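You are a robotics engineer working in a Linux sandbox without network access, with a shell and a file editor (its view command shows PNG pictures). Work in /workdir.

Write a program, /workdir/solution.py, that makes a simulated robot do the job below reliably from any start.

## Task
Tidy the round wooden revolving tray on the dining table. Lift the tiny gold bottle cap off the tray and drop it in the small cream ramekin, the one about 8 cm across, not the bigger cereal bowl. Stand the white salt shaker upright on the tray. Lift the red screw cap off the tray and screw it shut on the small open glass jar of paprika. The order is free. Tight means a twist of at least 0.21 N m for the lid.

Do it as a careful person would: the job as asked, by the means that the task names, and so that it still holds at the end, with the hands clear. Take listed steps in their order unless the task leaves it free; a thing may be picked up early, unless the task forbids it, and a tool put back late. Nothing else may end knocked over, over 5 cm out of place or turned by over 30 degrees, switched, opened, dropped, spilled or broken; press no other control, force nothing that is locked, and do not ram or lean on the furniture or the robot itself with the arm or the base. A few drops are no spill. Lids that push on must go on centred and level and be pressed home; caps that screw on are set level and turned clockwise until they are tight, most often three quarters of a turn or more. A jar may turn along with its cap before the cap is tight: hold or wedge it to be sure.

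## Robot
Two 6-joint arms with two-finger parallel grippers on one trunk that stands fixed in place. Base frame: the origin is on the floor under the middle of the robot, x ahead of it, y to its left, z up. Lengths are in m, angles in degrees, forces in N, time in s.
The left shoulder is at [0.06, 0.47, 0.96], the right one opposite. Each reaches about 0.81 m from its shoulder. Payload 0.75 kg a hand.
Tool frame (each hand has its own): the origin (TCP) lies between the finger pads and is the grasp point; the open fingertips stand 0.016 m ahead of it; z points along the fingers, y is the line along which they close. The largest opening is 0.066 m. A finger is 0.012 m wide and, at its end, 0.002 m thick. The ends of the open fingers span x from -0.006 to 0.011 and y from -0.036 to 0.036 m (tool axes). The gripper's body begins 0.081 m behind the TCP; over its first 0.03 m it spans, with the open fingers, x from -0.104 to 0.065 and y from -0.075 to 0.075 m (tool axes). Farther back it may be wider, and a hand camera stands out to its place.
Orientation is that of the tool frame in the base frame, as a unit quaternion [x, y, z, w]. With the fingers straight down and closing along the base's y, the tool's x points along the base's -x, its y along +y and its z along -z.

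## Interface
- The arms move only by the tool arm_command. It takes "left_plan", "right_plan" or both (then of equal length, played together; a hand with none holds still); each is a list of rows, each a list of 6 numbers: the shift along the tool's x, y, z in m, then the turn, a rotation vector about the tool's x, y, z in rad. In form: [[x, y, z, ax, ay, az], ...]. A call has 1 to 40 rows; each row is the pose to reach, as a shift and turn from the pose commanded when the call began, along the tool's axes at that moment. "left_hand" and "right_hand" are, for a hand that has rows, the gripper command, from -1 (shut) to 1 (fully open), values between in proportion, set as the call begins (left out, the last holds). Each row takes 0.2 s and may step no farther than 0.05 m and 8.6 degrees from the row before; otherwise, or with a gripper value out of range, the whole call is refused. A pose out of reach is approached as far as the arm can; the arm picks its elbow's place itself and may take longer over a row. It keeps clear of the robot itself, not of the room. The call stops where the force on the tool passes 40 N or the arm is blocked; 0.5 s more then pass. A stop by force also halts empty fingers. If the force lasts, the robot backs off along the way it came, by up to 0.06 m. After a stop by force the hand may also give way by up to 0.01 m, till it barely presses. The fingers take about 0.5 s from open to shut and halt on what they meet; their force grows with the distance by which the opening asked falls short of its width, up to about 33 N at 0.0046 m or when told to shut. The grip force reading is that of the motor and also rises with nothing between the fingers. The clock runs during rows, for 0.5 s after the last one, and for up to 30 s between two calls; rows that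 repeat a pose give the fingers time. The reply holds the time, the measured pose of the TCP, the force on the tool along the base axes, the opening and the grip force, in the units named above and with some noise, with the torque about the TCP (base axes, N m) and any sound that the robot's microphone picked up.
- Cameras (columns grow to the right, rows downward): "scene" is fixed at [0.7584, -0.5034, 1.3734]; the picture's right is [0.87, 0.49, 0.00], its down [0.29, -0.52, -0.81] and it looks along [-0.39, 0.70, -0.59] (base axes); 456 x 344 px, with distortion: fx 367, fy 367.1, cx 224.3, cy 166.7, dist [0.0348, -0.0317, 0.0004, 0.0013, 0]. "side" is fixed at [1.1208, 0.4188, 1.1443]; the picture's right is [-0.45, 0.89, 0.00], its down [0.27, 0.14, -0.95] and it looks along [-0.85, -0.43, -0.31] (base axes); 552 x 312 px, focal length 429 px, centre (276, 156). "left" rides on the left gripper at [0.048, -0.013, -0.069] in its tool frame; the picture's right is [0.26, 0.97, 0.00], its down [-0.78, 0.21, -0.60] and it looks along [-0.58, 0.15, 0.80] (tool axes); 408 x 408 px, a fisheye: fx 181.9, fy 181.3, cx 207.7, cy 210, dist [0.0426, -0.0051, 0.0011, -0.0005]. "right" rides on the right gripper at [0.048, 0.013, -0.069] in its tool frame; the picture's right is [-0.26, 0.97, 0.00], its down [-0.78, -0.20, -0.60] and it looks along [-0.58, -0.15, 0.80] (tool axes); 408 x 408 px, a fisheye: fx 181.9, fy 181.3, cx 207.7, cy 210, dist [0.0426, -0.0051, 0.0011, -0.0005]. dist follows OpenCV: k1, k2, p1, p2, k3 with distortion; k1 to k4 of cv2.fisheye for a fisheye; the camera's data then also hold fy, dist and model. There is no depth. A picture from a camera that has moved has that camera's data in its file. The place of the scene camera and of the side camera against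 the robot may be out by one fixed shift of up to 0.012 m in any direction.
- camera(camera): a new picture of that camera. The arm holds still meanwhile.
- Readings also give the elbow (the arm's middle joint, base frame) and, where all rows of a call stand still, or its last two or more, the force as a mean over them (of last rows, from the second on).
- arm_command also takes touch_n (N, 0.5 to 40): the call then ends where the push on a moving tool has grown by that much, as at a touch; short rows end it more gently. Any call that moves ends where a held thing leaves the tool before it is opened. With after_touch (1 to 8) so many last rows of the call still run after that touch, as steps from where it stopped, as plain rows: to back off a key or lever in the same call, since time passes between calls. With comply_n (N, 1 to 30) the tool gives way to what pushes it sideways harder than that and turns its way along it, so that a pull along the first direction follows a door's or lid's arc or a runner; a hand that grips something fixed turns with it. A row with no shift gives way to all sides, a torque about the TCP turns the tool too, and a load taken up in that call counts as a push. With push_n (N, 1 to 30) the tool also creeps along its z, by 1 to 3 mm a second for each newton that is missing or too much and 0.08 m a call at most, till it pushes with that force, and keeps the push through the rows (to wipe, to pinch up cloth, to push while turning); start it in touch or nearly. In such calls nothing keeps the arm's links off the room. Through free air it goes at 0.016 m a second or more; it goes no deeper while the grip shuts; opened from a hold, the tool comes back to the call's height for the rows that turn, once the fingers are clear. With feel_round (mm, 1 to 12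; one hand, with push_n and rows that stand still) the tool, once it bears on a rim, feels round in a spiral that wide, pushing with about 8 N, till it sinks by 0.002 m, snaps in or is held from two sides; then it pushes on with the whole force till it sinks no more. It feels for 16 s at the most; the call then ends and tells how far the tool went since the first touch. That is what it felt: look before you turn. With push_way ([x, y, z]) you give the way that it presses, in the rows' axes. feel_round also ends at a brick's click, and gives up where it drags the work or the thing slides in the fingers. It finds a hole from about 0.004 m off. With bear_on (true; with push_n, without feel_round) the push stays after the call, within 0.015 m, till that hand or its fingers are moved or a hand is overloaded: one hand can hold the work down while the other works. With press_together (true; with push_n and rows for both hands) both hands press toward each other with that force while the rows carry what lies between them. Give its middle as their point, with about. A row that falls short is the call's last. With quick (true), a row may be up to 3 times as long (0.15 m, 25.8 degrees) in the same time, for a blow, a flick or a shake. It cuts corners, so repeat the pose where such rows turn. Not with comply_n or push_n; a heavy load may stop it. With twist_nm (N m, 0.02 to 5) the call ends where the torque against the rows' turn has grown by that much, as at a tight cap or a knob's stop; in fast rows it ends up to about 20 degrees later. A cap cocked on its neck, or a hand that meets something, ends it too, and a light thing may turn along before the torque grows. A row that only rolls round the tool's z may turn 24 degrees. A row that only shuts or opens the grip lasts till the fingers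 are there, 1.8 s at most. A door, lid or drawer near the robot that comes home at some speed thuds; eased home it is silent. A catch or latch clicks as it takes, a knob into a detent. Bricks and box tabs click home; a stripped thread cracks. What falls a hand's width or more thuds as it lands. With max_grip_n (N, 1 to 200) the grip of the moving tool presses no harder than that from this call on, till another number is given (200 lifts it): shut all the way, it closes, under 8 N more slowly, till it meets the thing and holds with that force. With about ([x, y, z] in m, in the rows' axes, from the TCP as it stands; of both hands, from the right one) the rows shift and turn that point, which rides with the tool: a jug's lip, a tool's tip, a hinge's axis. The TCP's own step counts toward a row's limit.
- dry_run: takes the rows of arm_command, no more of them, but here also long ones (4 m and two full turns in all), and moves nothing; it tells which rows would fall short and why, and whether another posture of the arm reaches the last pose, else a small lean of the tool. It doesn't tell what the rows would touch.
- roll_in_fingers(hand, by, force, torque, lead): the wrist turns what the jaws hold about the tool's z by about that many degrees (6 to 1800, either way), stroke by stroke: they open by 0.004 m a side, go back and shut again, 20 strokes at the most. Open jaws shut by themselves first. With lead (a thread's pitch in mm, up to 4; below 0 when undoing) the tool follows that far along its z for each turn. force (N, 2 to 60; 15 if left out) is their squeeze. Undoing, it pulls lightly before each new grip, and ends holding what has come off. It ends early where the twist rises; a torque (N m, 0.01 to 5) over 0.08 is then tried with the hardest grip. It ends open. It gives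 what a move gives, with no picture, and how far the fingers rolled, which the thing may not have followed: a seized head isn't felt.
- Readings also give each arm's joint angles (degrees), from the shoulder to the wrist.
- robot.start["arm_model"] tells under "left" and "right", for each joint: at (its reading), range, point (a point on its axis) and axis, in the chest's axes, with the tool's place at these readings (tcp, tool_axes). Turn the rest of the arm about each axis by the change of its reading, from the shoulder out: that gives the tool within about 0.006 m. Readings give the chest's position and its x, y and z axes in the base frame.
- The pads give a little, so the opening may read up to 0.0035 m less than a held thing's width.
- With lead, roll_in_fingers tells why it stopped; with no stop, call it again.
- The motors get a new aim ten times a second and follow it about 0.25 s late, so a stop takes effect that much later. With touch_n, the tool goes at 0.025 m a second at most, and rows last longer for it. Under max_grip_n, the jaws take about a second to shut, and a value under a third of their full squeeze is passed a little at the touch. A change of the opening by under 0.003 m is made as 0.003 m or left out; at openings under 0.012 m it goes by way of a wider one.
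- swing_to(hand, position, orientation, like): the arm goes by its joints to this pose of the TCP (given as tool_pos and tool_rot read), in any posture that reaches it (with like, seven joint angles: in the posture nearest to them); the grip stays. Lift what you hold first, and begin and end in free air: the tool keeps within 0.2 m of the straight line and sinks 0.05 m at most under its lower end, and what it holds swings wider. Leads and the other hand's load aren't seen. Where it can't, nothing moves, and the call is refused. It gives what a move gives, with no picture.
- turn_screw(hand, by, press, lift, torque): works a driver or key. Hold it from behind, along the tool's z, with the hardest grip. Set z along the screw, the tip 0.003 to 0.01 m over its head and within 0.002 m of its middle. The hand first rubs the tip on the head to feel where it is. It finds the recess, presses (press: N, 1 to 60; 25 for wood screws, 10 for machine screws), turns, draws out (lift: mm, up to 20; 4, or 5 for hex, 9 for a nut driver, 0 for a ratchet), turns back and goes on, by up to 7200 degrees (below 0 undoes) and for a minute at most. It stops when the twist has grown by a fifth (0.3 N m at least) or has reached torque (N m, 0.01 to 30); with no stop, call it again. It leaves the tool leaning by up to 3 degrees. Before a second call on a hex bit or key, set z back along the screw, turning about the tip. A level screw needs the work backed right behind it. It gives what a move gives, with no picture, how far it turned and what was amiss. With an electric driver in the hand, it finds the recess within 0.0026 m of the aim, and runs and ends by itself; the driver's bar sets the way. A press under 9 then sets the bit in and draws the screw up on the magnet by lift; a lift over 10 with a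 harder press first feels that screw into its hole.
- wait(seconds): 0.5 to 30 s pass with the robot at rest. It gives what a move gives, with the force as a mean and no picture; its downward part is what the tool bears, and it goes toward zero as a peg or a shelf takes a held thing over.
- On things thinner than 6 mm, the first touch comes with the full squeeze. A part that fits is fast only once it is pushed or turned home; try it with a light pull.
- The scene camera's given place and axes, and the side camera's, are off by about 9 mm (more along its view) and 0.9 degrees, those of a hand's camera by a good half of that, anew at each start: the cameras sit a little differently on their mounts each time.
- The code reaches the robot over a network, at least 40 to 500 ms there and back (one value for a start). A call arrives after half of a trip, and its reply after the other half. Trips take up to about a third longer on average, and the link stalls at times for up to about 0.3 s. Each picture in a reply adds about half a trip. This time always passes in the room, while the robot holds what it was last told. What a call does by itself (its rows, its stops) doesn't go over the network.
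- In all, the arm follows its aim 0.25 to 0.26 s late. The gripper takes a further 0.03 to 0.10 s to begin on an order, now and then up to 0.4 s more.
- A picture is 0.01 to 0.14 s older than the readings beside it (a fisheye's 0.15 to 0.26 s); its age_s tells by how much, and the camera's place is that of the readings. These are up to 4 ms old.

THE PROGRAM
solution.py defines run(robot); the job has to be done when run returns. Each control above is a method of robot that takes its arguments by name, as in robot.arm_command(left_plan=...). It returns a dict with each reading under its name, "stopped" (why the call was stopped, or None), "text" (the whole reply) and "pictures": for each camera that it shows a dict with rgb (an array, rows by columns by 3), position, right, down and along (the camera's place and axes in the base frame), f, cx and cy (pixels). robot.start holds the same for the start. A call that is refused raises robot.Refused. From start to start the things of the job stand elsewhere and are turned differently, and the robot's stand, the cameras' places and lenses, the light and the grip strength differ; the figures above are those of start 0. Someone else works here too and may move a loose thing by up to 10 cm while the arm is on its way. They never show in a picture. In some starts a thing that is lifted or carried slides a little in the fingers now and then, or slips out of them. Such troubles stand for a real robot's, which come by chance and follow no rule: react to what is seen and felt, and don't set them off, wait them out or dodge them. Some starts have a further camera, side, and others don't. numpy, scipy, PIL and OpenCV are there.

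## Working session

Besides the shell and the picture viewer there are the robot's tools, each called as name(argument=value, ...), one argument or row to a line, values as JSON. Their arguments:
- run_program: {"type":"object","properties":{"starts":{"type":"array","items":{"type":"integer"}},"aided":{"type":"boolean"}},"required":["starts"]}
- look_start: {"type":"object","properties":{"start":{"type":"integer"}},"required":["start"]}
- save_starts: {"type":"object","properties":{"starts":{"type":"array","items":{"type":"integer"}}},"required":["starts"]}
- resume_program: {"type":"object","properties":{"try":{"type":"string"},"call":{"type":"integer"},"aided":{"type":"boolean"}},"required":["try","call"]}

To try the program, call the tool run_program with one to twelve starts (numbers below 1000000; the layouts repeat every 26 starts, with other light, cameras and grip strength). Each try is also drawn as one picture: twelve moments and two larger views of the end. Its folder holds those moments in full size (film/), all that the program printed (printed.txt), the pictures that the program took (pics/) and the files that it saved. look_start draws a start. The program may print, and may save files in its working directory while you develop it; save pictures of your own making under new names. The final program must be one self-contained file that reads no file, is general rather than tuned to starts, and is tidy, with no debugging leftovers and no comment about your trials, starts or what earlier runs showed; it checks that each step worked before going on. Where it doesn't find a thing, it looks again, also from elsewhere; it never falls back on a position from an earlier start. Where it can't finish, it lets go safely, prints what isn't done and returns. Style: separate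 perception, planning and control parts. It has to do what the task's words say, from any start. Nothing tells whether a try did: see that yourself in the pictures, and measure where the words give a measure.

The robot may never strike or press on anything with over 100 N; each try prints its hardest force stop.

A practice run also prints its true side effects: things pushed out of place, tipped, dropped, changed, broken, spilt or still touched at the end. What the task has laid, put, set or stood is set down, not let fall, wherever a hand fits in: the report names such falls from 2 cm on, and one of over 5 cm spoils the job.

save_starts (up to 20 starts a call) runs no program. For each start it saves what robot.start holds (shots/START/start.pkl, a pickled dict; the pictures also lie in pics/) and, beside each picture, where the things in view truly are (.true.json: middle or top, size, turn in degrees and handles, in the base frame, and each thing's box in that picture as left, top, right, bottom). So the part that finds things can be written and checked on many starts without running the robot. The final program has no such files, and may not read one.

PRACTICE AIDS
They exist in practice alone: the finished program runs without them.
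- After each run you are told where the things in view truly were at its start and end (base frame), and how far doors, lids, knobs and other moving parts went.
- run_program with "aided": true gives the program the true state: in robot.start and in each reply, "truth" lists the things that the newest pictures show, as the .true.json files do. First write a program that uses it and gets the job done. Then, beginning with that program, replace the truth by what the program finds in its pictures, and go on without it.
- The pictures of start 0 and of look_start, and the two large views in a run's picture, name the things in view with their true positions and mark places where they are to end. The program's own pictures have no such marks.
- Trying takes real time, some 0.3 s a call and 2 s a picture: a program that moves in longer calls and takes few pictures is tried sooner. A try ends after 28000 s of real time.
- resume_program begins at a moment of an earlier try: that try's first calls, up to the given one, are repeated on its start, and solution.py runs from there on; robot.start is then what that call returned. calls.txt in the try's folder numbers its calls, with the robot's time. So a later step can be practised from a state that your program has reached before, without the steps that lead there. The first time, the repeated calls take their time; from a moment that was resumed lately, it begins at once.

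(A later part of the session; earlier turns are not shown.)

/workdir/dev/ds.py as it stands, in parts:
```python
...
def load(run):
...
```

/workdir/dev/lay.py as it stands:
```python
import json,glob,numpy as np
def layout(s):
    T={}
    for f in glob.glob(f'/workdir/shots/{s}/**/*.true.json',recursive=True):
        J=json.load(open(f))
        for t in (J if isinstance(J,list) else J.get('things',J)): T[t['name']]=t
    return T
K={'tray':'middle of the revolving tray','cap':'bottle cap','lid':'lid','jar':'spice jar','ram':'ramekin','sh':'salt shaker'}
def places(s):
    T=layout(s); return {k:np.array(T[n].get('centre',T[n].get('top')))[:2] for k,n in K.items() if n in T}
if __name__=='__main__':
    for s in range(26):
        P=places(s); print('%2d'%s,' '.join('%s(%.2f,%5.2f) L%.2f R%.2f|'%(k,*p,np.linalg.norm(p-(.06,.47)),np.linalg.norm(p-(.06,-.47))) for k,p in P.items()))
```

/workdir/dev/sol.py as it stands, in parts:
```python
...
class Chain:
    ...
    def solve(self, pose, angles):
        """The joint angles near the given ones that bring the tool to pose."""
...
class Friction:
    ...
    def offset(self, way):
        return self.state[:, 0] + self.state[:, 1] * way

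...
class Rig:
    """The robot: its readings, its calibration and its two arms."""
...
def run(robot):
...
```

run_program(
  starts=[7,3],
  aided=true,
)

```text
start 7: the program ran to its end; ended at 1626 s after 994 calls; force stops 0; side effects: spice jar tipped; spice jar was pushed out of place; crown cap was dragged, not carried; picture: runs/019_start7/film.png
truly, at the start (base frame, m): bottle cap middle [0.573, 0.155, 0.78], turned 22.0 degrees; ramekin middle [0.292, 0.398, 0.77], turned -7.0 degrees; salt shaker middle [0.643, -0.113, 0.791], turned 141.0 degrees; middle of the revolving tray top [0.501, 0.135, 0.777], turned 45.0 degrees; spice jar middle [0.266, 0.197, 0.8], turned -97.0 degrees; lid middle [0.417, 0.149, 0.786], turned 45.0 degrees; revolving tray top middle [0.501, 0.135, 0.772], turned to -0.0 degrees (shut 0.0, open 360.0); blue dish cloth middle [0.621, 0.438, 0.751], its own corners [[0.843, 0.448, 0.751], [0.62, 0.652, 0.752], [0.41, 0.432, 0.751], [0.633, 0.227, 0.751]], 100% lying open
truly, at the end (base frame, m): bottle cap middle [0.528, 0.035, 0.78], turned -163.0 degrees; ramekin middle [0.292, 0.398, 0.77], turned -7.0 degrees; salt shaker middle [0.643, -0.113, 0.791], turned 141.0 degrees; middle of the revolving tray top [0.501, 0.135, 0.777], turned 60.0 degrees; spice jar middle [0.306, 0.124, 0.771], turned -6.0 degrees
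truly, parts that move: revolving tray top turns from 0 (shut) to 360 (open) degrees: -0 at the start, -4.3 to 15.4 on the way, 15.4 at the end
[64] T: the fingers missed the red cap on the jar
Trouble: the fingers missed the red cap on the jar
[102] T: the capped jar is not to be seen
Trouble: the capped jar is not to be seen
[138] T: the capped jar is not to be seen
Trouble: the capped jar is not to be seen
Not done: the red cap is not screwed shut on the jar.
[151] T: the fingers missed the bottle cap
Trouble: the fingers missed the bottle cap
[513] T: the bottle cap is not found twice in one place
Trouble: the bottle cap is not found twice in one place
[873] T: the bottle cap is not found twice in one place
Trouble: the bottle cap is not found twice in one place
Not done: the bottle cap is not in the ramekin.
[913] T: the salt shaker is not found twice in one place
Trouble: the salt shaker is not found twice in one place
[953] T: the salt shaker is not found twice in one place
Trouble: the salt shaker is not found twice in one place
[993] T: the salt shaker is not found twice in one place
Trouble: the salt shaker is not found twice in one place
Not done: the salt shaker does not stand on the tray.
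calls 995 pics 572 time 1626

start 3: the program ran to its end; ended at 279 s after 175 calls; force stops 0; side effects: spice jar/cap on the floor; spice jar broken; spilled 37 ml or g; something was spilt; picture: runs/019_start3/film.png
truly, at the start (base frame, m): bottle cap middle [0.362, -0.273, 0.78], turned -41.0 degrees; ramekin middle [0.542, 0.026, 0.77], turned -174.0 degrees; salt shaker middle [0.39, -0.441, 0.791], turned -32.0 degrees; middle of the revolving tray top [0.45, -0.227, 0.777], turned 0.0 degrees; spice jar middle [0.341, -0.053, 0.8], turned 166.0 degrees; lid middle [0.4, -0.157, 0.786], turned 0.0 degrees; revolving tray top middle [0.45, -0.227, 0.772], turned to -0.0 degrees (shut 0.0, open 360.0)
truly, at the end (base frame, m): bottle cap middle [0.538, 0.027, 0.759], turned 140.0 degrees; ramekin middle [0.542, 0.026, 0.77], turned -174.0 degrees; salt shaker middle [0.45, -0.226, 0.818], turned 2.0 degrees; middle of the revolving tray top [0.45, -0.227, 0.777], turned 0.0 degrees; spice jar middle [52.744, 7.777, -59.997], turned -113.0 degrees; mug middle [0.413, -0.696, 0.796], turned -160.0 degrees; revolving tray top middle [0.45, -0.227, 0.772], turned to -0.1 degrees (shut 0.0, open 360.0)
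truly, parts that move: revolving tray top turns from 0 (shut) to 360 (open) degrees: -0 at the start, -0.2 to 0.1 on the way, -0.1 at the end
[66] T: the fingers missed the red cap on the jar
Trouble: the fingers missed the red cap on the jar
[104] T: the capped jar is not to be seen
Trouble: the capped jar is not to be seen
[140] T: the capped jar is not to be seen
Trouble: the capped jar is not to be seen
Not done: the red cap is not screwed shut on the jar.
calls 176 pics 75 time 279
```

View /workdir/runs/019_start7/film.png

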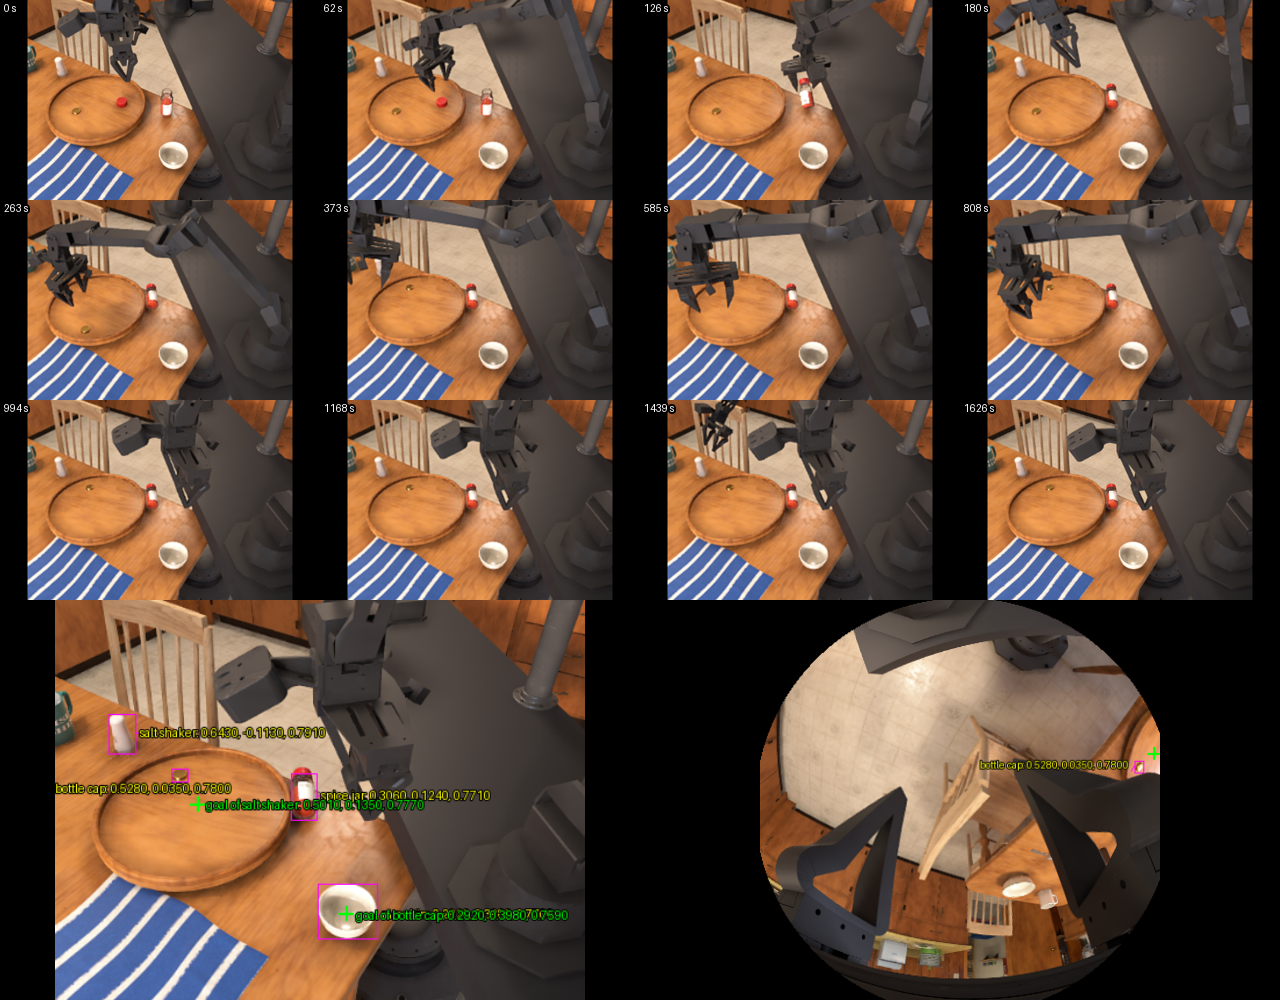

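```bash
cd /workdir/runs; sed -n 30,130p 019_start7/trace.txt | cut -c1-200
```

```text
    [28 35.8s] cam {'camera': 'right'}   
 = survey_shots -> .
 = fit() -> 4008
 = best_place(tray) -> ([502. 136.   0.] 0.529) err [1. 1.]
 = best_place(red cap) -> ([414. 150.  27.] 0.788) err [-3.  1.]
 = best_place(ramekin) -> ([290. 400.   0.] 0.765) err [-2.  2.]
 = best_place(salt shaker) -> ([ 644. -114.    0.] 0.739) err [ 1. -1.]
 = best_place(jar) -> ([262. 196.   0.] 0.450) err [-4. -1.]
 = best_place(bottle cap) -> ([570. 156.  27.] 0.623) err [-3.  1.]
> close_jar()
 > seat_lid()
  > pick(red cap)
   > approach(red cap)
    > park(right)
    > travel(left P[414. 150. 133.])
       [29 62.1s] arm14  l p[415.  149.1 124.8] t-1 y-0 l0 F[-11  11   2] T0.01 g66.0  
      [30 62.1s] cam {'camera': 'left'}   
    = best_place(red cap) -> ([412. 151.  27.] 0.795) err [-5.  2.]
    > park(right)
    > travel(left P[412. 151.  83.])
       [31 64.3s] arm4  l p[414.2 148.8  83.6] t0 y-0 l0 F[ 2 -2  5] T0.01 g66.0  
      [32 64.3s] cam {'camera': 'left'}   
    = best_place(red cap) -> ([413. 151.  27.] 0.789) err [-4.  2.]
   = approach -> Choice(1 left t0 y-0)
     [33 66.5s] arm4  l p[412.4 151.6  57.7] t0 y-0 l0 F[ 2 -2  4] T0.01 g66.0  
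     [34 67.8s] arm3  l p[414.4 150.8  55.1] t0 y-0 l0 F[-13  11   2] T-0.06 g66.0  
     [35 69.4s] arm3 {'touch_n': 6} l p[414.  151.9  52.5] t-0 y-0 l0 F[-8  7 -2] T0.06 g66.0 STOP stopped in row 2 (left hand): the force on the tool changed by as much as was asked; the c 
   > take_hold(left red cap 0.000)
      [36 71.2s] arm2 {'left_hand': -1.0} l p[414.2 151.7  52.8] t-0 y-0 l0 F[-1  1  0] T-0.01 g38.2  
  = pick -> Choice(1 left t0 y-0)
  > aim_at_mouth(left)
   > travel(left P[299.1 169.1 133.4])
      [37 73.3s] arm6  l p[411.5 154.3 103. ] t-0 y0 l0 F[ 0  1 -9] T-0.02 g38.2  
      [38 75.5s] arm7  l p[300.8 166.3 135.7] t0 y-2 l0 F[ 11 -11  -2] T0.02 g38.0  
     [39 76.9s] arm3  l p[298.9 167.9 134.6] t0 y-2 l0 F[  8 -12  -1] T-0.01 g38.0  
     [40 76.9s] cam {'camera': 'left'}   
   = best_place(jar) -> ([262. 197.   0.] 0.756) err [-4.  0.]
   = jar_axis([262. 197.   0.]) -> [262.8 197.4   0. ]
   = held_lid(P[297.7 167.4 118.3]) -> P[299.4 167.7 107.8]
  = aim_at_mouth -> ([262.8 197.4   0. ] P[262.5 197.5 127.3])
  > travel(left P[262.5 197.5 143.3])
     [41 79.0s] arm4  l p[263.2 197.  142.6] t0 y0 l0 F[ 10 -10  -1] T-0.07 g38.0  
    [42 80.4s] arm3  l p[263.8 197.4 140.7] t1 y-0 l0 F[ 0 -2  6] T-0.04 g38.0  
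    [43 81.8s] arm3  l p[263.1 196.8 134.4] t0 y-0 l-0 F[-1  1  5] T-0.02 g38.0  
    [44 83.2s] arm3  l p[263.3 196.8 132.5] t0 y0 l0 F[ 2 -1  6] T0.05 g38.0  
    [45 85.2s] arm3 {'touch_n': 6} l p[262.6 197.6 110.5] t0 y-0 l0 F[ 3 -2  7] T-0.00 g37.8  
  > withdraw(left)
     [46 87.4s] arm2 {'left_hand': 1.0} l p[262.3 198.  110.6] t0 y-0 l0 F[-2  3 -1] T0.02 g65.8  
     [47 89.4s] arm6  l p[261.4 199.5 171. ] t-0 y-0 l0 F[ 1  1 -8] T0.03 g65.8  
 > screw_down()
  > approach(capped jar)
   > park(right)
   > travel(left P[262.8 197.4 195. ])
      [48 94.5s] arm21  l p[261.7 198.4 195.2] t0 y149 l-0 F[ 2 -4 -6] T-0.03 g65.8  
     [49 94.5s] cam {'camera': 'left'}   
   = best_place(capped jar) -> ([262.8 194.4   0. ] 0.770) err [-3.2 -2.6]
   > park(right)
   > travel(left P[262.8 194.4 144. ])
      [50 96.9s] arm4  l p[261.6 194.8 145.2] t-0 y150 l-0 F[ 1 -1  6] T-0.06 g65.8  
     [51 96.9s] cam {'camera': 'left'}   
   = best_place(capped jar) -> ([263.8 192.4   0. ] 0.694) err [-2.2 -4.6]
  = approach -> Choice(0 left t0 y150)
    [52 99.3s] arm5  l p[264.4 194.9 104.8] t0 y150 l-0 F[ 1 -2  6] T-0.01 g65.8  
    [53 100.6s] arm3  l p[264.3 194.7 102.8] t0 y150 l0 F[-4  8  0] T0.01 g65.8  
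    [54 102.0s] arm3  l p[264.  193.3 105.4] t0 y150 l-0 F[ 4 -2 -6] T-0.07 g65.8  
    [55 103.9s] arm2 {'left_hand': -1.0} l p[264.1 192.3 106.8] t0 y150 l0 F[-1  2 -2] T-0.07 g37.5  
    [56 105.3s] arm3  l p[262.9 193.9 106.2] t0 y150 l0 F[ 3 -3  0] T0.07 g37.5  
    [57 114.1s] arm40  l p[258.6 194.3 104.8] t1 y-150 l0 F[ 0 -4 11] T0.01 g37.5  
    [58 115.4s] arm3  l p[258.6 194.2 104.9] t1 y-150 l0 F[0 2 0] T-0.04 g37.5  
    [59 116.8s] arm2 {'left_hand': 0.67} l p[258.7 194.1 105. ] t1 y-150 l0 F[-1  1 -3] T-0.04 g54.5  
    [60 125.6s] arm40  l p[266.7 190.  104.1] t-0 y150 l-0 F[-2  3  0] T0.06 g54.5  
    [61 126.6s] arm1  l p[266.8 190.  104.1] t-0 y150 l-0 F[0 1 1] T0.01 g54.5  
    [62 128.0s] arm3  l p[264.8 190.7 104.6] t0 y150 l-0 F[  9 -10  -6] T-0.03 g54.5  
    [63 129.4s] arm3  l p[263.7 192.3 105.6] t0 y150 l-0 F[  9 -12  -4] T-0.04 g54.5  
    [64 130.8s] arm2 {'left_hand': -1.0} l p[263.  191.7 105.3] t-0 y150 l-0 F[  8 -12  -4] T-0.03 g0.0  
 TROUBLE in screw_down(): the fingers missed the red cap on the jar
> let_go()
 > withdraw(left)
    [65 132.3s] arm2 {'left_hand': 1.0} l p[263.2 192.  105.4] t-0 y150 l0 F[ 6 -7 -5] T0.04 g65.7  
    [66 134.1s] arm5  l p[262.3 191.9 164.3] t-1 y150 l0 F[ 0  0 -9] T-0.05 g65.7  
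> close_jar()
 > screw_down()
  > approach(capped jar)
   > park(right)
   > travel(left P[263.8 192.4 195. ])
      [67 135.6s] arm3  l p[262.1 190.4 197.4] t-0 y150 l0 F[ 1  2 -7] T0.01 g65.7  
     [68 135.6s] cam {'camera': 'left'}   
   = best_place(capped jar) -> ([193.8 220.4   0. ] 0.142) err [-112.2   96.4]
   > search(capped jar left)
    > look_round(capped jar left)
     > travel(left P[263.8 192.4 200. ])
        [69 141.2s] arm21  l p[263.2 192.6 200.1] t-0 y-0 l0 F[ 4 -5 -4] T0.01 g65.7  
       [70 141.2s] cam {'camera': 'left'}   
     = best_place(capped jar) -> ([279.8 165.4   0. ] 0.136) err [-26.2  41.4]
     > travel(left P[263.8 192.4 200. ])
        [71 144.8s] arm11  l p[263.2 189.9 201.4] t-0 y70 l-1 F[ 0 -1  1] T-0.03 g65.7  
       [72 144.8s] cam {'camera': 'left'}   
     = best_place(capped jar) -> ([278.8 149.4   0. ] 0.128) err [-27.2  25.4]
     > travel(left P[263.8 192.4 200. ])
        [73 150.3s] arm20  l p[263.3 192.5 197.2] t-0 y-70 l-0 F[  8 -12   0] T0.02 g65.7  
       [74 150.3s] cam {'camera': 'left'}   
```

```bash
cd /workdir/runs; sed -n 40,100p 019_start3/trace.txt | cut -c1-170; grep -n "> drop_cap" 019_start3/trace.txt
```

```text
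  > pick(red cap)
   > approach(red cap)
    > park(left)
    > travel(right P[ 402. -156.  133.])
       [28 54.4s] arm14  r p[ 401.3 -156.9  131.4] t-0 y0 l-0 F[-13 -13   1] T-0.04 g66.0  
      [29 54.4s] cam {'camera': 'right'}   
    = best_place(red cap) -> ([ 402. -155.   27.] 0.803) err [2. 2.]
    > park(left)
    > travel(right P[ 402. -155.   83.])
       [30 56.1s] arm4  r p[ 400.9 -156.2   81.2] t-0 y0 l-0 F[4 3 6] T0.00 g66.0  
      [31 56.1s] cam {'camera': 'right'}   
    = best_place(red cap) -> ([ 402. -155.   27.] 0.790) err [2. 2.]
   = approach -> Choice(1 right t0 y-0)
     [32 57.8s] arm4  r p[ 402.  -154.9   54.1] t-0 y0 l-0 F[2 2 6] T0.09 g66.0  
     [33 59.5s] arm3 {'touch_n': 6} r p[ 402.7 -155.1   43.8] t-0 y0 l-0 F[-5 -5  0] T-0.08 g66.0 STOP stopped in row 2 (right hand): the force on the tool changed by as 
   > take_hold(right red cap 0.000)
      [34 60.7s] arm2 {'right_hand': -1.0} r p[ 402.8 -154.4   44. ] t0 y0 l0 F[-2 -1 -1] T0.02 g38.0  
  = pick -> Choice(1 right t0 y-0)
  > aim_at_mouth(right)
   > travel(right P[379.2 -14.  138.1])
      [35 62.6s] arm6  r p[ 405.  -153.   116.6] t1 y-0 l0 F[  1   1 -10] T-0.00 g38.0  
      [36 65.0s] arm9  r p[380.5 -13.1 138.3] t1 y1 l-0 F[-17 -25  -3] T-0.00 g38.0  
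     [37 65.0s] cam {'camera': 'right'}   
   = best_place(jar) -> ([343. -51.   0.] 0.646) err [2. 2.]
   = jar_axis([343. -51.   0.]) -> [341.  -52.4   0. ]
   > travel(right P[380.5 -17.  138.2])
      [38 66.6s] arm3  r p[379.7 -15.7 138.2] t0 y1 l-0 F[ 4  7 -3] T-0.05 g38.0  
     [39 66.6s] cam {'camera': 'right'}   
   = best_place(jar) -> ([343. -51.   0.] 0.672) err [2. 2.]
   = jar_axis([343. -51.   0.]) -> [341.1 -52.4   0. ]
   = held_lid(P[379.1 -16.5 122. ]) -> P[379.8 -16.7 124.6]
  = aim_at_mouth -> ([341.1 -52.4   0. ] P[341.  -51.4 114.1])
  > travel(right P[341.  -51.4 130.1])
     [40 68.5s] arm5  r p[342.6 -51.6 135.5] t0 y-0 l-0 F[14 20 -1] T0.10 g38.0  
     [41 69.7s] arm3  r p[342.4 -51.3 128.8] t1 y0 l-0 F[ 0 -1  5] T-0.03 g38.0  
    [42 70.9s] arm3  r p[342.1 -50.5 125.5] t0 y-0 l-0 F[-11 -17   1] T0.08 g38.0  
    [43 72.1s] arm3  r p[342.5 -49.7 120.8] t1 y-0 l-0 F[3 4 6] T0.03 g38.0  
    [44 73.2s] arm3  r p[341.5 -51.4 117.1] t0 y0 l-0 F[2 3 6] T-0.02 g38.0  
    [45 75.0s] arm3 {'touch_n': 6} r p[342.2 -50.7 105.5] t0 y-0 l-0 F[-6 -8 -3] T-0.00 g38.0 STOP stopped in row 3 (right hand): the force on the tool changed by as much
  > withdraw(right)
     [46 76.2s] arm2 {'right_hand': 1.0} r p[341.3 -50.4 105.6] t0 y-0 l0 F[1 3 0] T0.02 g65.9  
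     [47 78.1s] arm6  r p[342.5 -48.2 184.2] t1 y-0 l0 F[-1 -2 -9] T0.01 g65.9  
 > screw_down()
  > approach(capped jar)
   > park(left)
   > travel(right P[341.1 -52.4 195. ])
      [48 83.0s] arm21  r p[341.7 -53.6 205.2] t-0 y150 l0 F[ 7 11 -2] T-0.07 g65.9  
     [49 83.0s] cam {'camera': 'right'}   
   = best_place(capped jar) -> ([343.1 -54.4   0. ] 0.812) err [2.1 0.6]
   > park(left)
   > travel(right P[343.1 -54.4 144. ])
      [50 84.7s] arm4  r p[342.9 -54.6 151. ] t-0 y150 l0 F[3 5 7] T0.05 g65.9  
     [51 84.7s] cam {'camera': 'right'}   
   = best_place(capped jar) -> ([341.1 -54.4   0. ] 0.788) err [0.1 0.6]
  = approach -> Choice(0 right t0 y150)
    [52 86.7s] arm5  r p[340.9 -57.5 108.3] t0 y150 l0 F[3 4 6] T0.06 g65.9  
    [53 87.8s] arm3  r p[342.4 -55.  106.8] t0 y150 l0 F[-11 -17   1] T0.06 g65.9  
    [54 89.1s] arm3  r p[339.4 -55.9 106.3] t1 y150 l0 F[12 16 -4] T0.06 g65.9  
    [55 90.3s] arm3  r p[339.5 -56.7 105.6] t1 y150 l0 F[ 1 -1  4] T-0.02 g65.9  
    [56 92.0s] arm2 {'right_hand': -1.0} r p[339.4 -56.7 105.5] t1 y150 l0 F[-4 -4  5] T-0.00 g38.2  
    [57 93.2s] arm3  r p[339.  -56.8 105.3] t1 y150 l1 F[ 2  5 19] T0.04 g38.2  
233:> drop_cap()
```

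View /workdir/runs/019_start3/film.png

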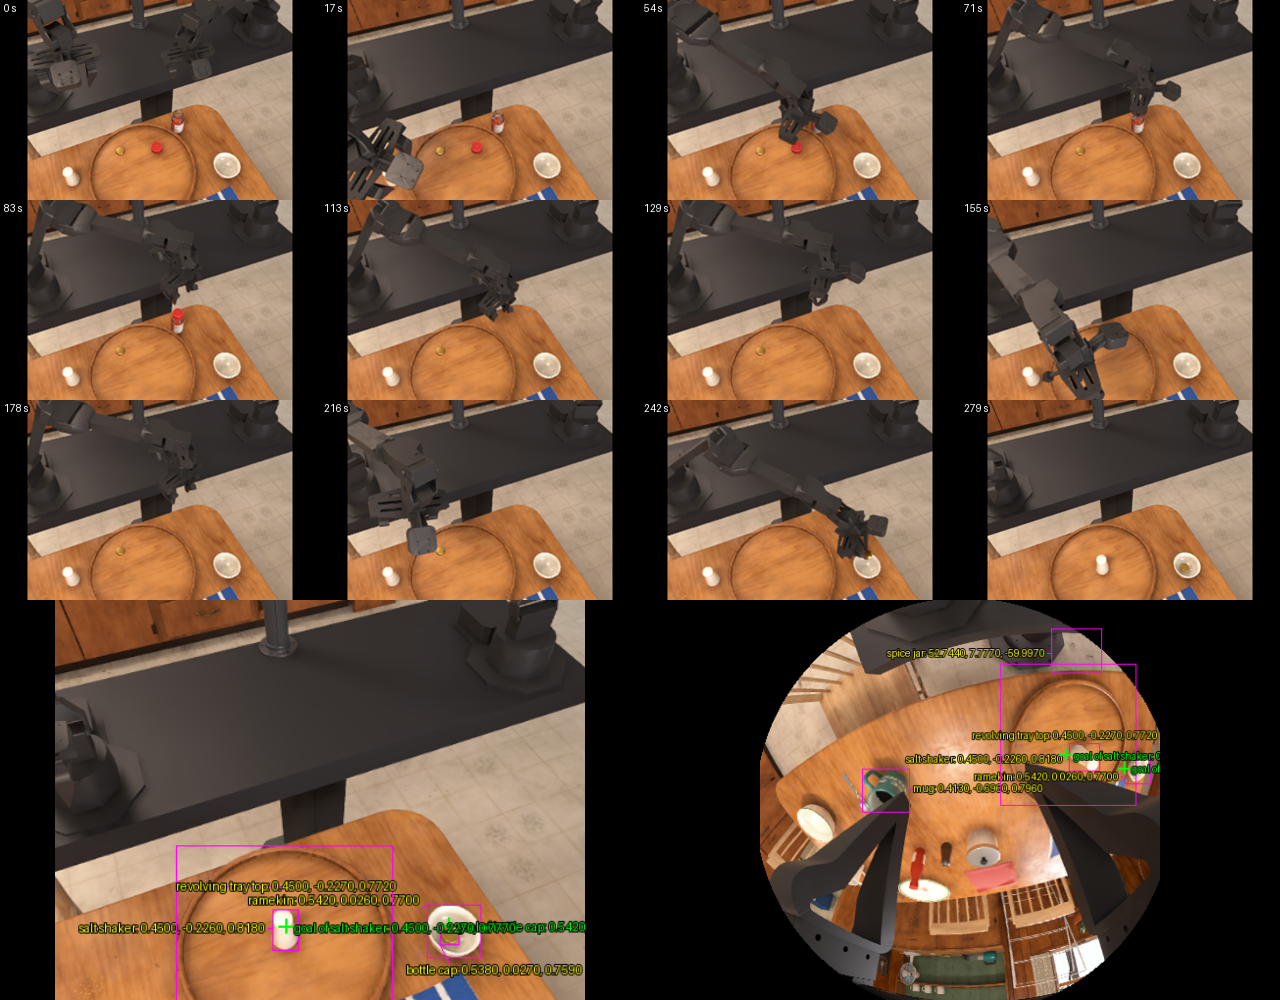

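```bash
cd /workdir/runs; sed -n 100,113p 019_start3/trace.txt | cut -c1-220; sed -n 233,330p 019_start3/trace.txt | cut -c1-150
```

```text
    [57 93.2s] arm3  r p[339.  -56.8 105.3] t1 y150 l1 F[ 2  5 19] T0.04 g38.2  
    [58 101.8s] arm40  r p[338.1 -62.9 102.5] t2 y-149 l0 F[ 7 10  8] T0.13 g38.0  
    [59 103.0s] arm3  r p[336.1 -65.5 102.9] t3 y-150 l-0 F[ 1  1 -7] T0.01 g38.0  
    [60 104.2s] arm2 {'right_hand': 0.67} r p[336.1 -65.4 103.2] t3 y-150 l-0 F[ 4  5 -6] T0.03 g55.0  
    [61 112.9s] arm40  r p[343.1 -55.2 105.7] t0 y150 l-0 F[-1  0 -1] T0.03 g55.0  [('heard', 'crash, thud')]
    [62 113.7s] arm1  r p[343.1 -55.4 105.6] t0 y150 l0 F[-1 -1  0] T0.01 g55.0  
    [63 114.8s] arm3  r p[342.  -56.8 105.1] t1 y150 l0 F[15 19 -2] T0.03 g55.0  
    [64 116.0s] arm3  r p[340.7 -56.4 105.9] t0 y150 l0 F[14 18 -4] T0.01 g55.0  
    [65 117.2s] arm3  r p[340.4 -55.  105.7] t0 y150 l-0 F[-11 -16   2] T0.03 g55.0  
    [66 118.6s] arm2 {'right_hand': -1.0} r p[341.  -54.  105.6] t0 y150 l-0 F[-12 -16   0] T0.00 g0.0  
 TROUBLE in screw_down(): the fingers missed the red cap on the jar
> let_go()
 > withdraw(right)
    [67 120.8s] arm2 {'right_hand': 1.0} r p[341.5 -54.1 105.4] t-0 y150 l0 F[3 3 0] T-0.02 g65.9  
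> drop_cap()
 > pick(bottle cap)
  > approach(bottle cap)
   > park(left)
   > travel(right P[ 366. -274.  133.])
      [141 229.4s] arm10  r p[ 363.9 -273.5  138.9] t1 y-0 l0 F[-10  -8   1] T-0.05 g65.9  
     [142 229.4s] cam {'camera': 'right'}   
   = best_place(bottle cap) -> ([ 366. -271.   27.] 0.689) err [4. 2.]
   > park(left)
   > travel(right P[ 366. -271.   76.])
      [143 231.3s] arm4  r p[ 360.7 -270.7   79.2] t0 y-1 l0 F[3 1 7] T0.04 g65.9  
     [144 231.3s] cam {'camera': 'right'}   
   = best_place(bottle cap) -> ([ 365. -271.   27.] 0.668) err [3. 2.]
  = approach -> Choice(0 right t0 y-0)
    [145 233.0s] arm4  r p[ 361.  -270.8   54.4] t-0 y-1 l0 F[3 2 6] T-0.02 g65.9  
    [146 234.2s] arm3  r p[ 363.7 -270.9   53.8] t-0 y-0 l0 F[-11  -6   4] T-0.08 g65.9  
    [147 235.6s] arm3 {'touch_n': 6} r p[ 362.6 -271.8   45.5] t-1 y-0 l0 F[ 1  0 -5] T-0.04 g65.9 STOP stopped in row 2 (right hand): the force on th
  > take_hold(right bottle cap 0.000)
     [148 237.0s] arm2 {'right_hand': -1.0} r p[ 360.9 -273.3   45.9] t-2 y-1 l0 F[-3 -3  0] T-0.12 g25.9  
 = pick -> Choice(0 right t0 y-0)
 > travel(right P[526.4  11.8 116.8])
    [149 238.5s] arm4  r p[ 362.7 -272.2   69.2] t-1 y-1 l0 F[ -3   0 -12] T0.01 g25.9  
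    [150 242.3s] arm16  r p[523.1  13.  109.6] t35 y-0 l-0 F[-19 -20   2] T0.06 g25.9  
   [151 242.3s] cam {'camera': 'right'}   
 = best_place(ramekin) -> ([543.  32.   0.] 0.765) err [1. 6.]
   [152 244.3s] arm5  r p[536.2  28.3  71.5] t35 y-0 l0 F[-21 -20   4] T0.07 g25.9  
   [153 245.5s] arm3  r p[536.9  28.3  63.9] t36 y-0 l0 F[6 7 5] T0.02 g25.9  
   [154 247.3s] arm2 {'right_hand': 0.18} r p[536.7  28.1  63.4] t36 y-0 l0 F[1 1 0] T-0.07 g38.8  
   [155 248.6s] arm4  r p[536.5  26.9  83.2] t35 y-0 l0 F[ -3  -1 -10] T-0.07 g38.8  
 > withdraw(right)
    [156 249.8s] arm2 {'right_hand': 1.0} r p[538.3  28.2  89.3] t36 y-0 l0 F[14 16 -6] T0.03 g65.8  
    [157 251.6s] arm6  r p[514.8   3.1 142.2] t36 y0 l0 F[21 22 -2] T0.04 g65.8  
   [158 251.6s] cam {'camera': 'right'}   
 = gold_share([543.  32.   0.]) -> 0.091
 > turn_tray_back()
> stand_shaker()
 > pick(salt shaker)
  > approach(salt shaker)
   > park(left)
   > travel(right P[ 396. -442.  150.])
      [159 255.9s] arm17  r p[ 394.3 -440.5  154.2] t1 y-0 l1 F[16  2 -4] T-0.03 g65.8  
     [160 255.9s] cam {'camera': 'right'}   
   = best_place(salt shaker) -> ([ 395. -440.    0.] 0.804) err [5. 1.]
   > park(left)
   > travel(right P[ 395. -440.  114.])
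      [161 257.7s] arm4  r p[ 390.5 -436.4  110.8] t-1 y-0 l1 F[ 4 -1  7] T-0.01 g65.8  
     [162 257.7s] cam {'camera': 'right'}   
   = best_place(salt shaker) -> ([ 397. -440.    0.] 0.848) err [7. 1.]
  = approach -> Choice(0 right t0 y0)
    [163 259.6s] arm5  r p[ 394.8 -434.1   60.4] t-0 y-1 l1 F[ 4 -1  7] T0.02 g65.8  
    [164 260.8s] arm3  r p[ 395.5 -435.5   60.3] t0 y-1 l1 F[-9 -1  5] T-0.01 g65.8  
    [165 262.2s] arm3  r p[ 395.1 -435.3   58.6] t-0 y-1 l1 F[-12  -2   4] T-0.01 g65.8  
    [166 263.4s] arm3  r p[ 398.1 -435.4   63.8] t1 y-1 l1 F[ -2   0 -11] T-0.04 g65.8  
  > take_hold(right salt shaker 0.000)
     [167 264.6s] arm2 {'right_hand': -1.0} r p[ 399.  -435.9   64.9] t1 y-1 l1 F[ 2  0 -3] T-0.04 g28.5  
 = pick -> Choice(0 right t0 y0)
 > set_down(right [ 456. -220.   27.])
  > travel(right P[ 456.  -220.   121.9])
     [168 266.3s] arm5  r p[ 398.7 -434.1  122.9] t1 y-2 l2 F[ -1   1 -12] T-0.05 g28.1  
     [169 269.5s] arm13  r p[ 456.7 -220.2  124.4] t0 y-0 l-0 F[-17 -11  -2] T-0.04 g27.8  
    [170 270.7s] arm3  r p[ 457.4 -220.3  109.1] t0 y-0 l-0 F[3 3 6] T0.03 g27.8  
    [171 272.7s] arm3 {'touch_n': 6} r p[ 456.1 -221.    96.3] t0 y-0 l-0 F[-5 -3 -2] T-0.05 g27.8 STOP stopped in row 2 (right hand): the force on th
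  > withdraw(right)
     [172 274.3s] arm2 {'right_hand': 1.0} r p[ 456.2 -221.7   96.5] t-0 y0 l-0 F[4 2 1] T0.00 g65.8  
     [173 276.1s] arm6  r p[ 456.5 -220.6  151.5] t0 y-0 l-0 F[-1 -1 -9] T-0.02 g65.8  
 > confirm(salt shaker right [ 456. -220.   27.] 0.070)
    [174 276.1s] cam {'camera': 'right'}   
  = best_place(salt shaker) -> ([ 454. -224.   27.] 0.830) err [4. 2.]
 = confirm -> True
> park(left)
> park(right)
 > travel(right P[ 310. -470.  330.])
    [175 279.4s] arm12  r p[ 313.7 -475.   325.8] t1 y1 l1 F[12  1  3] T-0.05 g65.8  
```

```bash
cd /workdir/dev; cp sol.py sol_019.py; cat > replay.py <<'E'
import sys,pickle,importlib; sys.path.insert(0,'/workdir/dev')
import numpy as np
class Done(BaseException): pass
class Replay:
    class Refused(Exception): pass
    def __init__(s,run,upto=10**9):
        s.log=pickle.load(open(f'/workdir/runs/{run}/log.pkl','rb'))['log']; s.start=s.log[0][2]; s.i=0; s.upto=upto
    def __getattr__(s,n):
        def g(**kw):
            s.i+=1
            if s.i>=min(len(s.log),s.upto+1): raise Done()
            assert s.log[s.i][0]==n,(s.i,n,s.log[s.i][0])
            return s.log[s.i][2]
        return g
E
cat > jt.py <<'E'
from replay import *
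S=importlib.import_module(sys.argv[1]); r=Replay(sys.argv[2],int(sys.argv[4])); lo=int(sys.argv[3])
np.set_printoptions(precision=2,suppress=True,linewidth=220,formatter={'float':lambda v:'%6.2f'%v})
play=S.Rig.play; last={}
def p(self,commands,**o):
    q0={a:a.angles for a in commands}; c0={a:a.chain.solve(a.aim,a.angles) for a in commands}
    st=play(self,commands,**o)
    for a in commands:
        if r.i>=lo:
            c=a.chain.solve(a.aim,a.angles); print(r.i,a.side[0],'dc',(c-c0[a])/S.DEG,'dq',(a.angles-q0[a])/S.DEG,'c-q',(c-a.angles)/S.DEG,'ff',a.friction.offset(a.friction.way)/S.DEG)
    return st
S.Rig.play=p
try: S.run(r)
except Done: pass
E
python3 jt.py sol_019 019_start3 28 66
```

```text
28 r dc [ 41.52  48.42 -21.20   2.36 -25.45  -2.13] dq [ 41.61  47.73 -21.23   1.71 -24.69  -1.41] c-q [  0.18   0.68  -0.54   0.23  -0.45  -0.09] ff [  0.26   0.81  -0.43  -0.03  -0.34  -0.06]
30 r dc [  0.09   4.27   4.05   0.02  -7.48  -0.00] dq [  0.10   4.38   3.14  -0.02  -7.44   0.09] c-q [  0.17   0.57   0.38   0.27  -0.50  -0.18] ff [  0.25   0.73   0.51  -0.01  -0.35  -0.06]
32 r dc [ -0.22   2.67   1.06   0.13  -4.05  -0.06] dq [  0.01   2.78   1.00   0.03  -4.18  -0.19] c-q [ -0.06   0.47   0.44   0.37  -0.36  -0.06] ff [  0.03   0.59   0.41   0.12  -0.43  -0.13]
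33 r dc [  0.05   0.50   0.13  -0.10  -0.65   0.13] dq [ -0.14   1.19   0.16   0.19  -1.32  -0.01] c-q [  0.12  -0.21   0.41   0.08   0.31   0.08] ff [ -0.02   0.51   0.43   0.23  -0.40   0.32]
34 r dc [  0.00  -0.00  -0.00  -0.00   0.00   0.00] dq [  0.02  -0.04   0.04   0.11  -0.20   0.01] c-q [  0.10  -0.17   0.37  -0.02   0.51   0.07] ff [ -0.02   0.51   0.43   0.23  -0.40   0.32]
35 r dc [ -0.12  -8.34  -4.40   0.24  10.10   0.29] dq [ -0.06  -7.09  -3.47  -0.00   9.72   0.36] c-q [  0.05  -1.43  -0.56   0.22   0.90  -0.00] ff [ -0.02  -1.54  -0.49   0.22   0.10   0.35]
36 r dc [ 12.62  20.58 -37.51  -0.13  19.28  -1.63] dq [ 12.48  18.20 -36.81  -0.30  18.79  -1.49] c-q [  0.18   0.96  -1.26   0.39   1.38  -0.14] ff [  0.21   0.55  -0.53   0.13   0.25  -0.10]
38 r dc [ -0.52  -2.40   1.76   0.10  -0.36  -0.01] dq [ -0.06   0.05  -0.09  -0.08   0.82  -0.09] c-q [ -0.28  -1.49   0.60   0.57   0.20  -0.07] ff [ -0.02  -1.33   0.28   0.23   0.33  -0.11]
40 r dc [  1.52 -12.46  22.08   0.19 -10.18   1.91] dq [  1.07 -12.14  22.48   0.07 -10.43   1.70] c-q [  0.17  -1.81   0.20   0.68   0.45   0.14] ff [  0.10  -1.48   0.52   0.42  -0.33   0.40]
41 r dc [  0.02   2.78   0.83   0.06  -1.40  -0.52] dq [  0.00   0.08   1.20   0.10  -1.80  -0.41] c-q [  0.19   0.88  -0.17   0.65   0.84   0.02] ff [  0.12   0.69   0.42   0.48  -0.19  -0.12]
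42 r dc [  0.03   0.48  -0.88   0.07  -0.19   0.43] dq [  0.03   0.47  -0.17   0.12  -0.07   0.31] c-q [  0.19   0.90  -0.88   0.59   0.72   0.15] ff [  0.15   0.86  -0.89   0.55   0.38   0.31]
43 r dc [  0.01   0.29   1.37   0.02  -0.93  -0.40] dq [  0.01   0.38   0.27  -0.01  -0.80  -0.00] c-q [  0.18   0.80   0.22   0.61   0.59  -0.25] ff [  0.17   0.88   0.14   0.56   0.05  -0.09]
44 r dc [  0.01   0.16   0.28   0.02   0.10  -0.06] dq [ -0.01   0.25   0.30  -0.02  -0.01  -0.29] c-q [  0.20   0.71   0.20   0.65   0.71  -0.02] ff [  0.17   0.84   0.17   0.58   0.60  -0.15]
45 r dc [  0.01   1.47   1.53   0.02  -3.45   0.36] dq [  0.01   0.86   0.82  -0.08  -1.89   0.10] c-q [  0.19   1.32   0.91   0.75  -0.84   0.24] ff [  0.18   0.77   0.18   0.60   0.21   0.22]
46 r dc [ -0.00  -0.00   0.00   0.00  -0.00   0.00] dq [  0.03   0.00  -0.02   0.20   0.10  -0.02] c-q [  0.16   1.32   0.93   0.55  -0.94   0.26] ff [  0.18   0.77   0.18   0.60   0.21   0.22]
47 r dc [ -0.00  -6.62  -7.40   0.04  10.80  -0.04] dq [  0.02  -4.56  -7.59   0.00  11.09  -0.00] c-q [  0.14  -0.75   1.12   0.59  -1.23   0.22] ff [  0.16  -1.70  -0.86   0.59   0.64   0.22]
48 r dc [ -0.05  -0.54  -2.11  -0.37   4.64 -150.42] dq [ -0.13  -0.84  -2.62  -0.32   4.50 -150.28] c-q [  0.23  -0.45   1.63   0.53  -1.10   0.08] ff [  0.18  -0.89   0.42   0.30   0.48  -0.10]
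50 r dc [ -0.62   4.63   6.85   0.36  -8.81   0.38] dq [ -0.18   2.10   6.92   0.01  -8.88  -0.01] c-q [ -0.21   2.09   1.55   0.88  -1.03   0.47] ff [ -0.12   1.71   0.83   0.65   0.15   0.27]
52 r dc [  0.44   2.63   3.93   0.06  -6.17   0.25] dq [  0.00   2.29   4.55  -0.01  -6.44   0.29] c-q [  0.22   2.43   0.94   0.95  -0.76   0.43] ff [  0.13   1.99   1.06   0.71   0.02   0.33]
53 r dc [  0.05   0.28  -1.17   0.06  -0.12   0.03] dq [ -0.01   0.76  -1.06   0.10   0.42  -0.01] c-q [  0.29   1.96   0.83   0.91  -1.30   0.47] ff [  0.18   2.27  -0.11   0.77  -0.10   0.36]
54 r dc [  0.05  -2.71   1.32   0.06  -0.16   0.05] dq [  0.11  -0.43   0.87   0.29  -0.41   0.02] c-q [  0.23  -0.32   1.28   0.67  -1.05   0.50] ff [  0.23  -0.44   1.22   0.83  -0.26   0.41]
55 r dc [  0.00   2.52   0.03  -0.32  -0.13   0.03] dq [  0.04  -0.01   0.15  -0.29  -0.06   0.19] c-q [  0.18   2.20   1.16   0.64  -1.12   0.34] ff [  0.23   2.08   1.25   0.51  -0.39   0.44]
56 r dc [ -0.00   0.00  -0.00  -0.00   0.00   0.00] dq [  0.02   0.01   0.00  -0.02  -0.01   0.00] c-q [  0.17   2.19   1.16   0.66  -1.12   0.34] ff [  0.21   2.16   1.21   0.58  -0.51   0.41]
57 r dc [  0.05   1.64   1.09  -0.47   0.49   0.07] dq [  0.15   0.03   0.00  -0.30   0.09   0.19] c-q [  0.06   3.79   2.25   0.49  -0.72   0.22] ff [  0.21   2.16   1.21   0.58  -0.51   0.41]
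58 r dc [ -0.00  -2.43   0.34  -0.65  -0.32 300.22] dq [ -0.13  -0.38   1.28  -0.48  -0.19 299.52] c-q [  0.19   1.75   1.30   0.31  -0.85   0.93] ff [  0.21  -0.02   1.02   0.58   0.05   0.41]
59 r dc [  0.03  -1.77  -0.28   0.27   0.90  -0.52] dq [  0.06  -0.03  -0.02  -0.10   0.96   0.39] c-q [  0.16   0.01   1.04   0.68  -0.91   0.02] ff [  0.21  -0.02   1.02   0.58   0.05   0.41]
60 r dc [  0.00  -0.00   0.00   0.00  -0.00   0.00] dq [  0.02  -0.03  -0.01  -0.02   0.01   0.01] c-q [  0.13   0.03   1.05   0.70  -0.92   0.01] ff [  0.21  -0.02   1.02   0.58   0.05   0.41]
62 r dc [ -0.36   1.94  -1.61   1.04  -1.16 -300.17] dq [ -0.47   0.74  -1.87   1.20  -1.00 -300.21] c-q [  0.25   1.23   1.31   0.54  -1.08   0.06] ff [ -0.06   1.45   0.78   0.70  -0.48   0.06]
63 r dc [  0.27  -1.77   0.43  -0.11  -0.03  -0.00] dq [  0.03  -0.06   0.21  -0.06   0.24  -0.19] c-q [  0.49  -0.48   1.52   0.49  -1.35   0.25] ff [  0.21  -0.31   1.21   0.58  -0.51   0.06]
64 r dc [  0.08  -0.13   0.14  -0.04  -0.13   0.39] dq [  0.20  -0.35   0.45  -0.15  -0.42   0.29] c-q [  0.38  -0.26   1.21   0.59  -1.06   0.36] ff [  0.30  -0.44   1.35   0.54  -0.64   0.45]
65 r dc [  0.02   2.60  -0.95   0.16  -0.12  -0.34] dq [  0.04   0.07  -0.08   0.21  -0.22  -0.38] c-q [  0.36   2.27   0.34   0.54  -0.96   0.40] ff [  0.32   2.16   0.40   0.70  -0.76   0.11]
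66 r dc [  0.00   0.00  -0.00  -0.00  -0.00   0.00] dq [  0.04   0.16  -0.28  -0.09   0.03   0.10] c-q [  0.31   2.11   0.62   0.63  -0.99   0.30] ff [  0.33   2.24   0.37   0.70  -0.82   0.21]
Trouble: the fingers missed the red cap on the jar
```

```bash
cd /workdir/dev; python3 - <<'E'
import pickle,glob
seen=set()
for f in sorted(glob.glob('/workdir/runs/0*/log.pkl')):
    if '018_' in f or '019_start7' in f: continue
    try: D=pickle.load(open(f,'rb'))
    except Exception as e: print(f,e); continue
    L=D['log'] if isinstance(D,dict) else D
    for n,kw,r in L:
        s=r.get('stopped')
        if s and ('twist_nm' in kw):
            print(f.split('/')[3],{k:v for k,v in kw.items() if 'plan' not in k},s)
E
ls /workdir/runs/019_start3/pics | head -40 | tr '\n' ' '; python3 - <<'E'
import json,glob
for f in glob.glob('/workdir/shots/3/**/*side*.true.json',recursive=True)+glob.glob('/workdir/shots/3/**/*scene*.true.json',recursive=True):
    print(f,[t for t in json.load(open(f)) if t['name']=='spice jar'])
E
```

```text
000_left.json 000_left.png 000_right.json 000_right.png 000_scene.json 000_scene.png 000_side.json 000_side.png 002_left.json 002_left.png 003_right.json 003_right.png 006_left.json 006_left.png 007_right.json 007_right.png 009_left.json 009_left.png 010_right.json 010_right.png 013_left.json 013_left.png 014_right.json 014_right.png 016_left.json 016_left.png 017_right.json 017_right.png 020_left.json 020_left.png 021_right.json 021_right.png 023_left.json 023_left.png 024_right.json 024_right.png 027_left.json 027_left.png 028_right.json 028_right.png Traceback (most recent call last):
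  File "<stdin>", line 8, in <module>
ValueError: too many values to unpack (expected 3)
Traceback (most recent call last):
  File "<stdin>", line 3, in <module>
TypeError: string indices must be integers, not 'str'
```

```bash
cd /workdir/dev; grep -h -o "stopped[^|]\{0,60\}\(twist\|torque\)[^|]\{0,200\}" /workdir/runs/0*/printed.txt /workdir/runs/0*/calls.txt 2>/dev/null | sort | uniq -c | sort -rn | head -5; grep -l twist_nm /workdir/runs/0*/calls.txt; python3 - <<'E'
import sys; sys.path.insert(0,'.')
from lay import layout
print(layout(3)['spice jar'])
import cv2,numpy as np
ims=[cv2.imread('/workdir/runs/019_start3/pics/%s.png'%n) for n in ('000_side','000_scene')]
import json
out=[]
for n,im in zip(('side','scene'),ims):
    import glob
    J=json.load(open(glob.glob(f'/workdir/shots/3/**/*{n}*.true.json',recursive=True)[0])); J=J.get('things',J)
    t=[t for t in J if t['name']=='spice jar']
    if t:
        l,tp,r,b=map(int,t[0]['box']); cx,cy=(l+r)//2,(tp+b)//2; out.append(cv2.resize(im[max(cy-30,0):cy+30,max(cx-22,0):cx+22],(330,450),interpolation=cv2.INTER_CUBIC))
im=cv2.imread('/workdir/runs/019_start3/pics/051_right.png'); out.append(cv2.resize(im,(450,450)))
cv2.imwrite('/tmp/a.png',np.hstack(out))
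E
```

```text
{'name': 'spice jar', 'centre': [0.341, -0.053, 0.8], 'size': [0.043, 0.043, 0.1], 'yaw': 166.0, 'tilt': 0, 'foot_top_z': [0.75, 0.85], 'box': [159, 145, 195, 193]}[ WARN:0@0.022] global loadsave.cpp:275 findDecoder imread_('/workdir/runs/019_start3/pics/051_right.png'): can't open/read file: check file path/integrity
Traceback (most recent call last):
  File "<stdin>", line 14, in <module>
cv2.error: OpenCV(4.12.0) /io/opencv/modules/imgproc/src/resize.cpp:4208: error: (-215:Assertion failed) !ssize.empty() in function 'resize'
```

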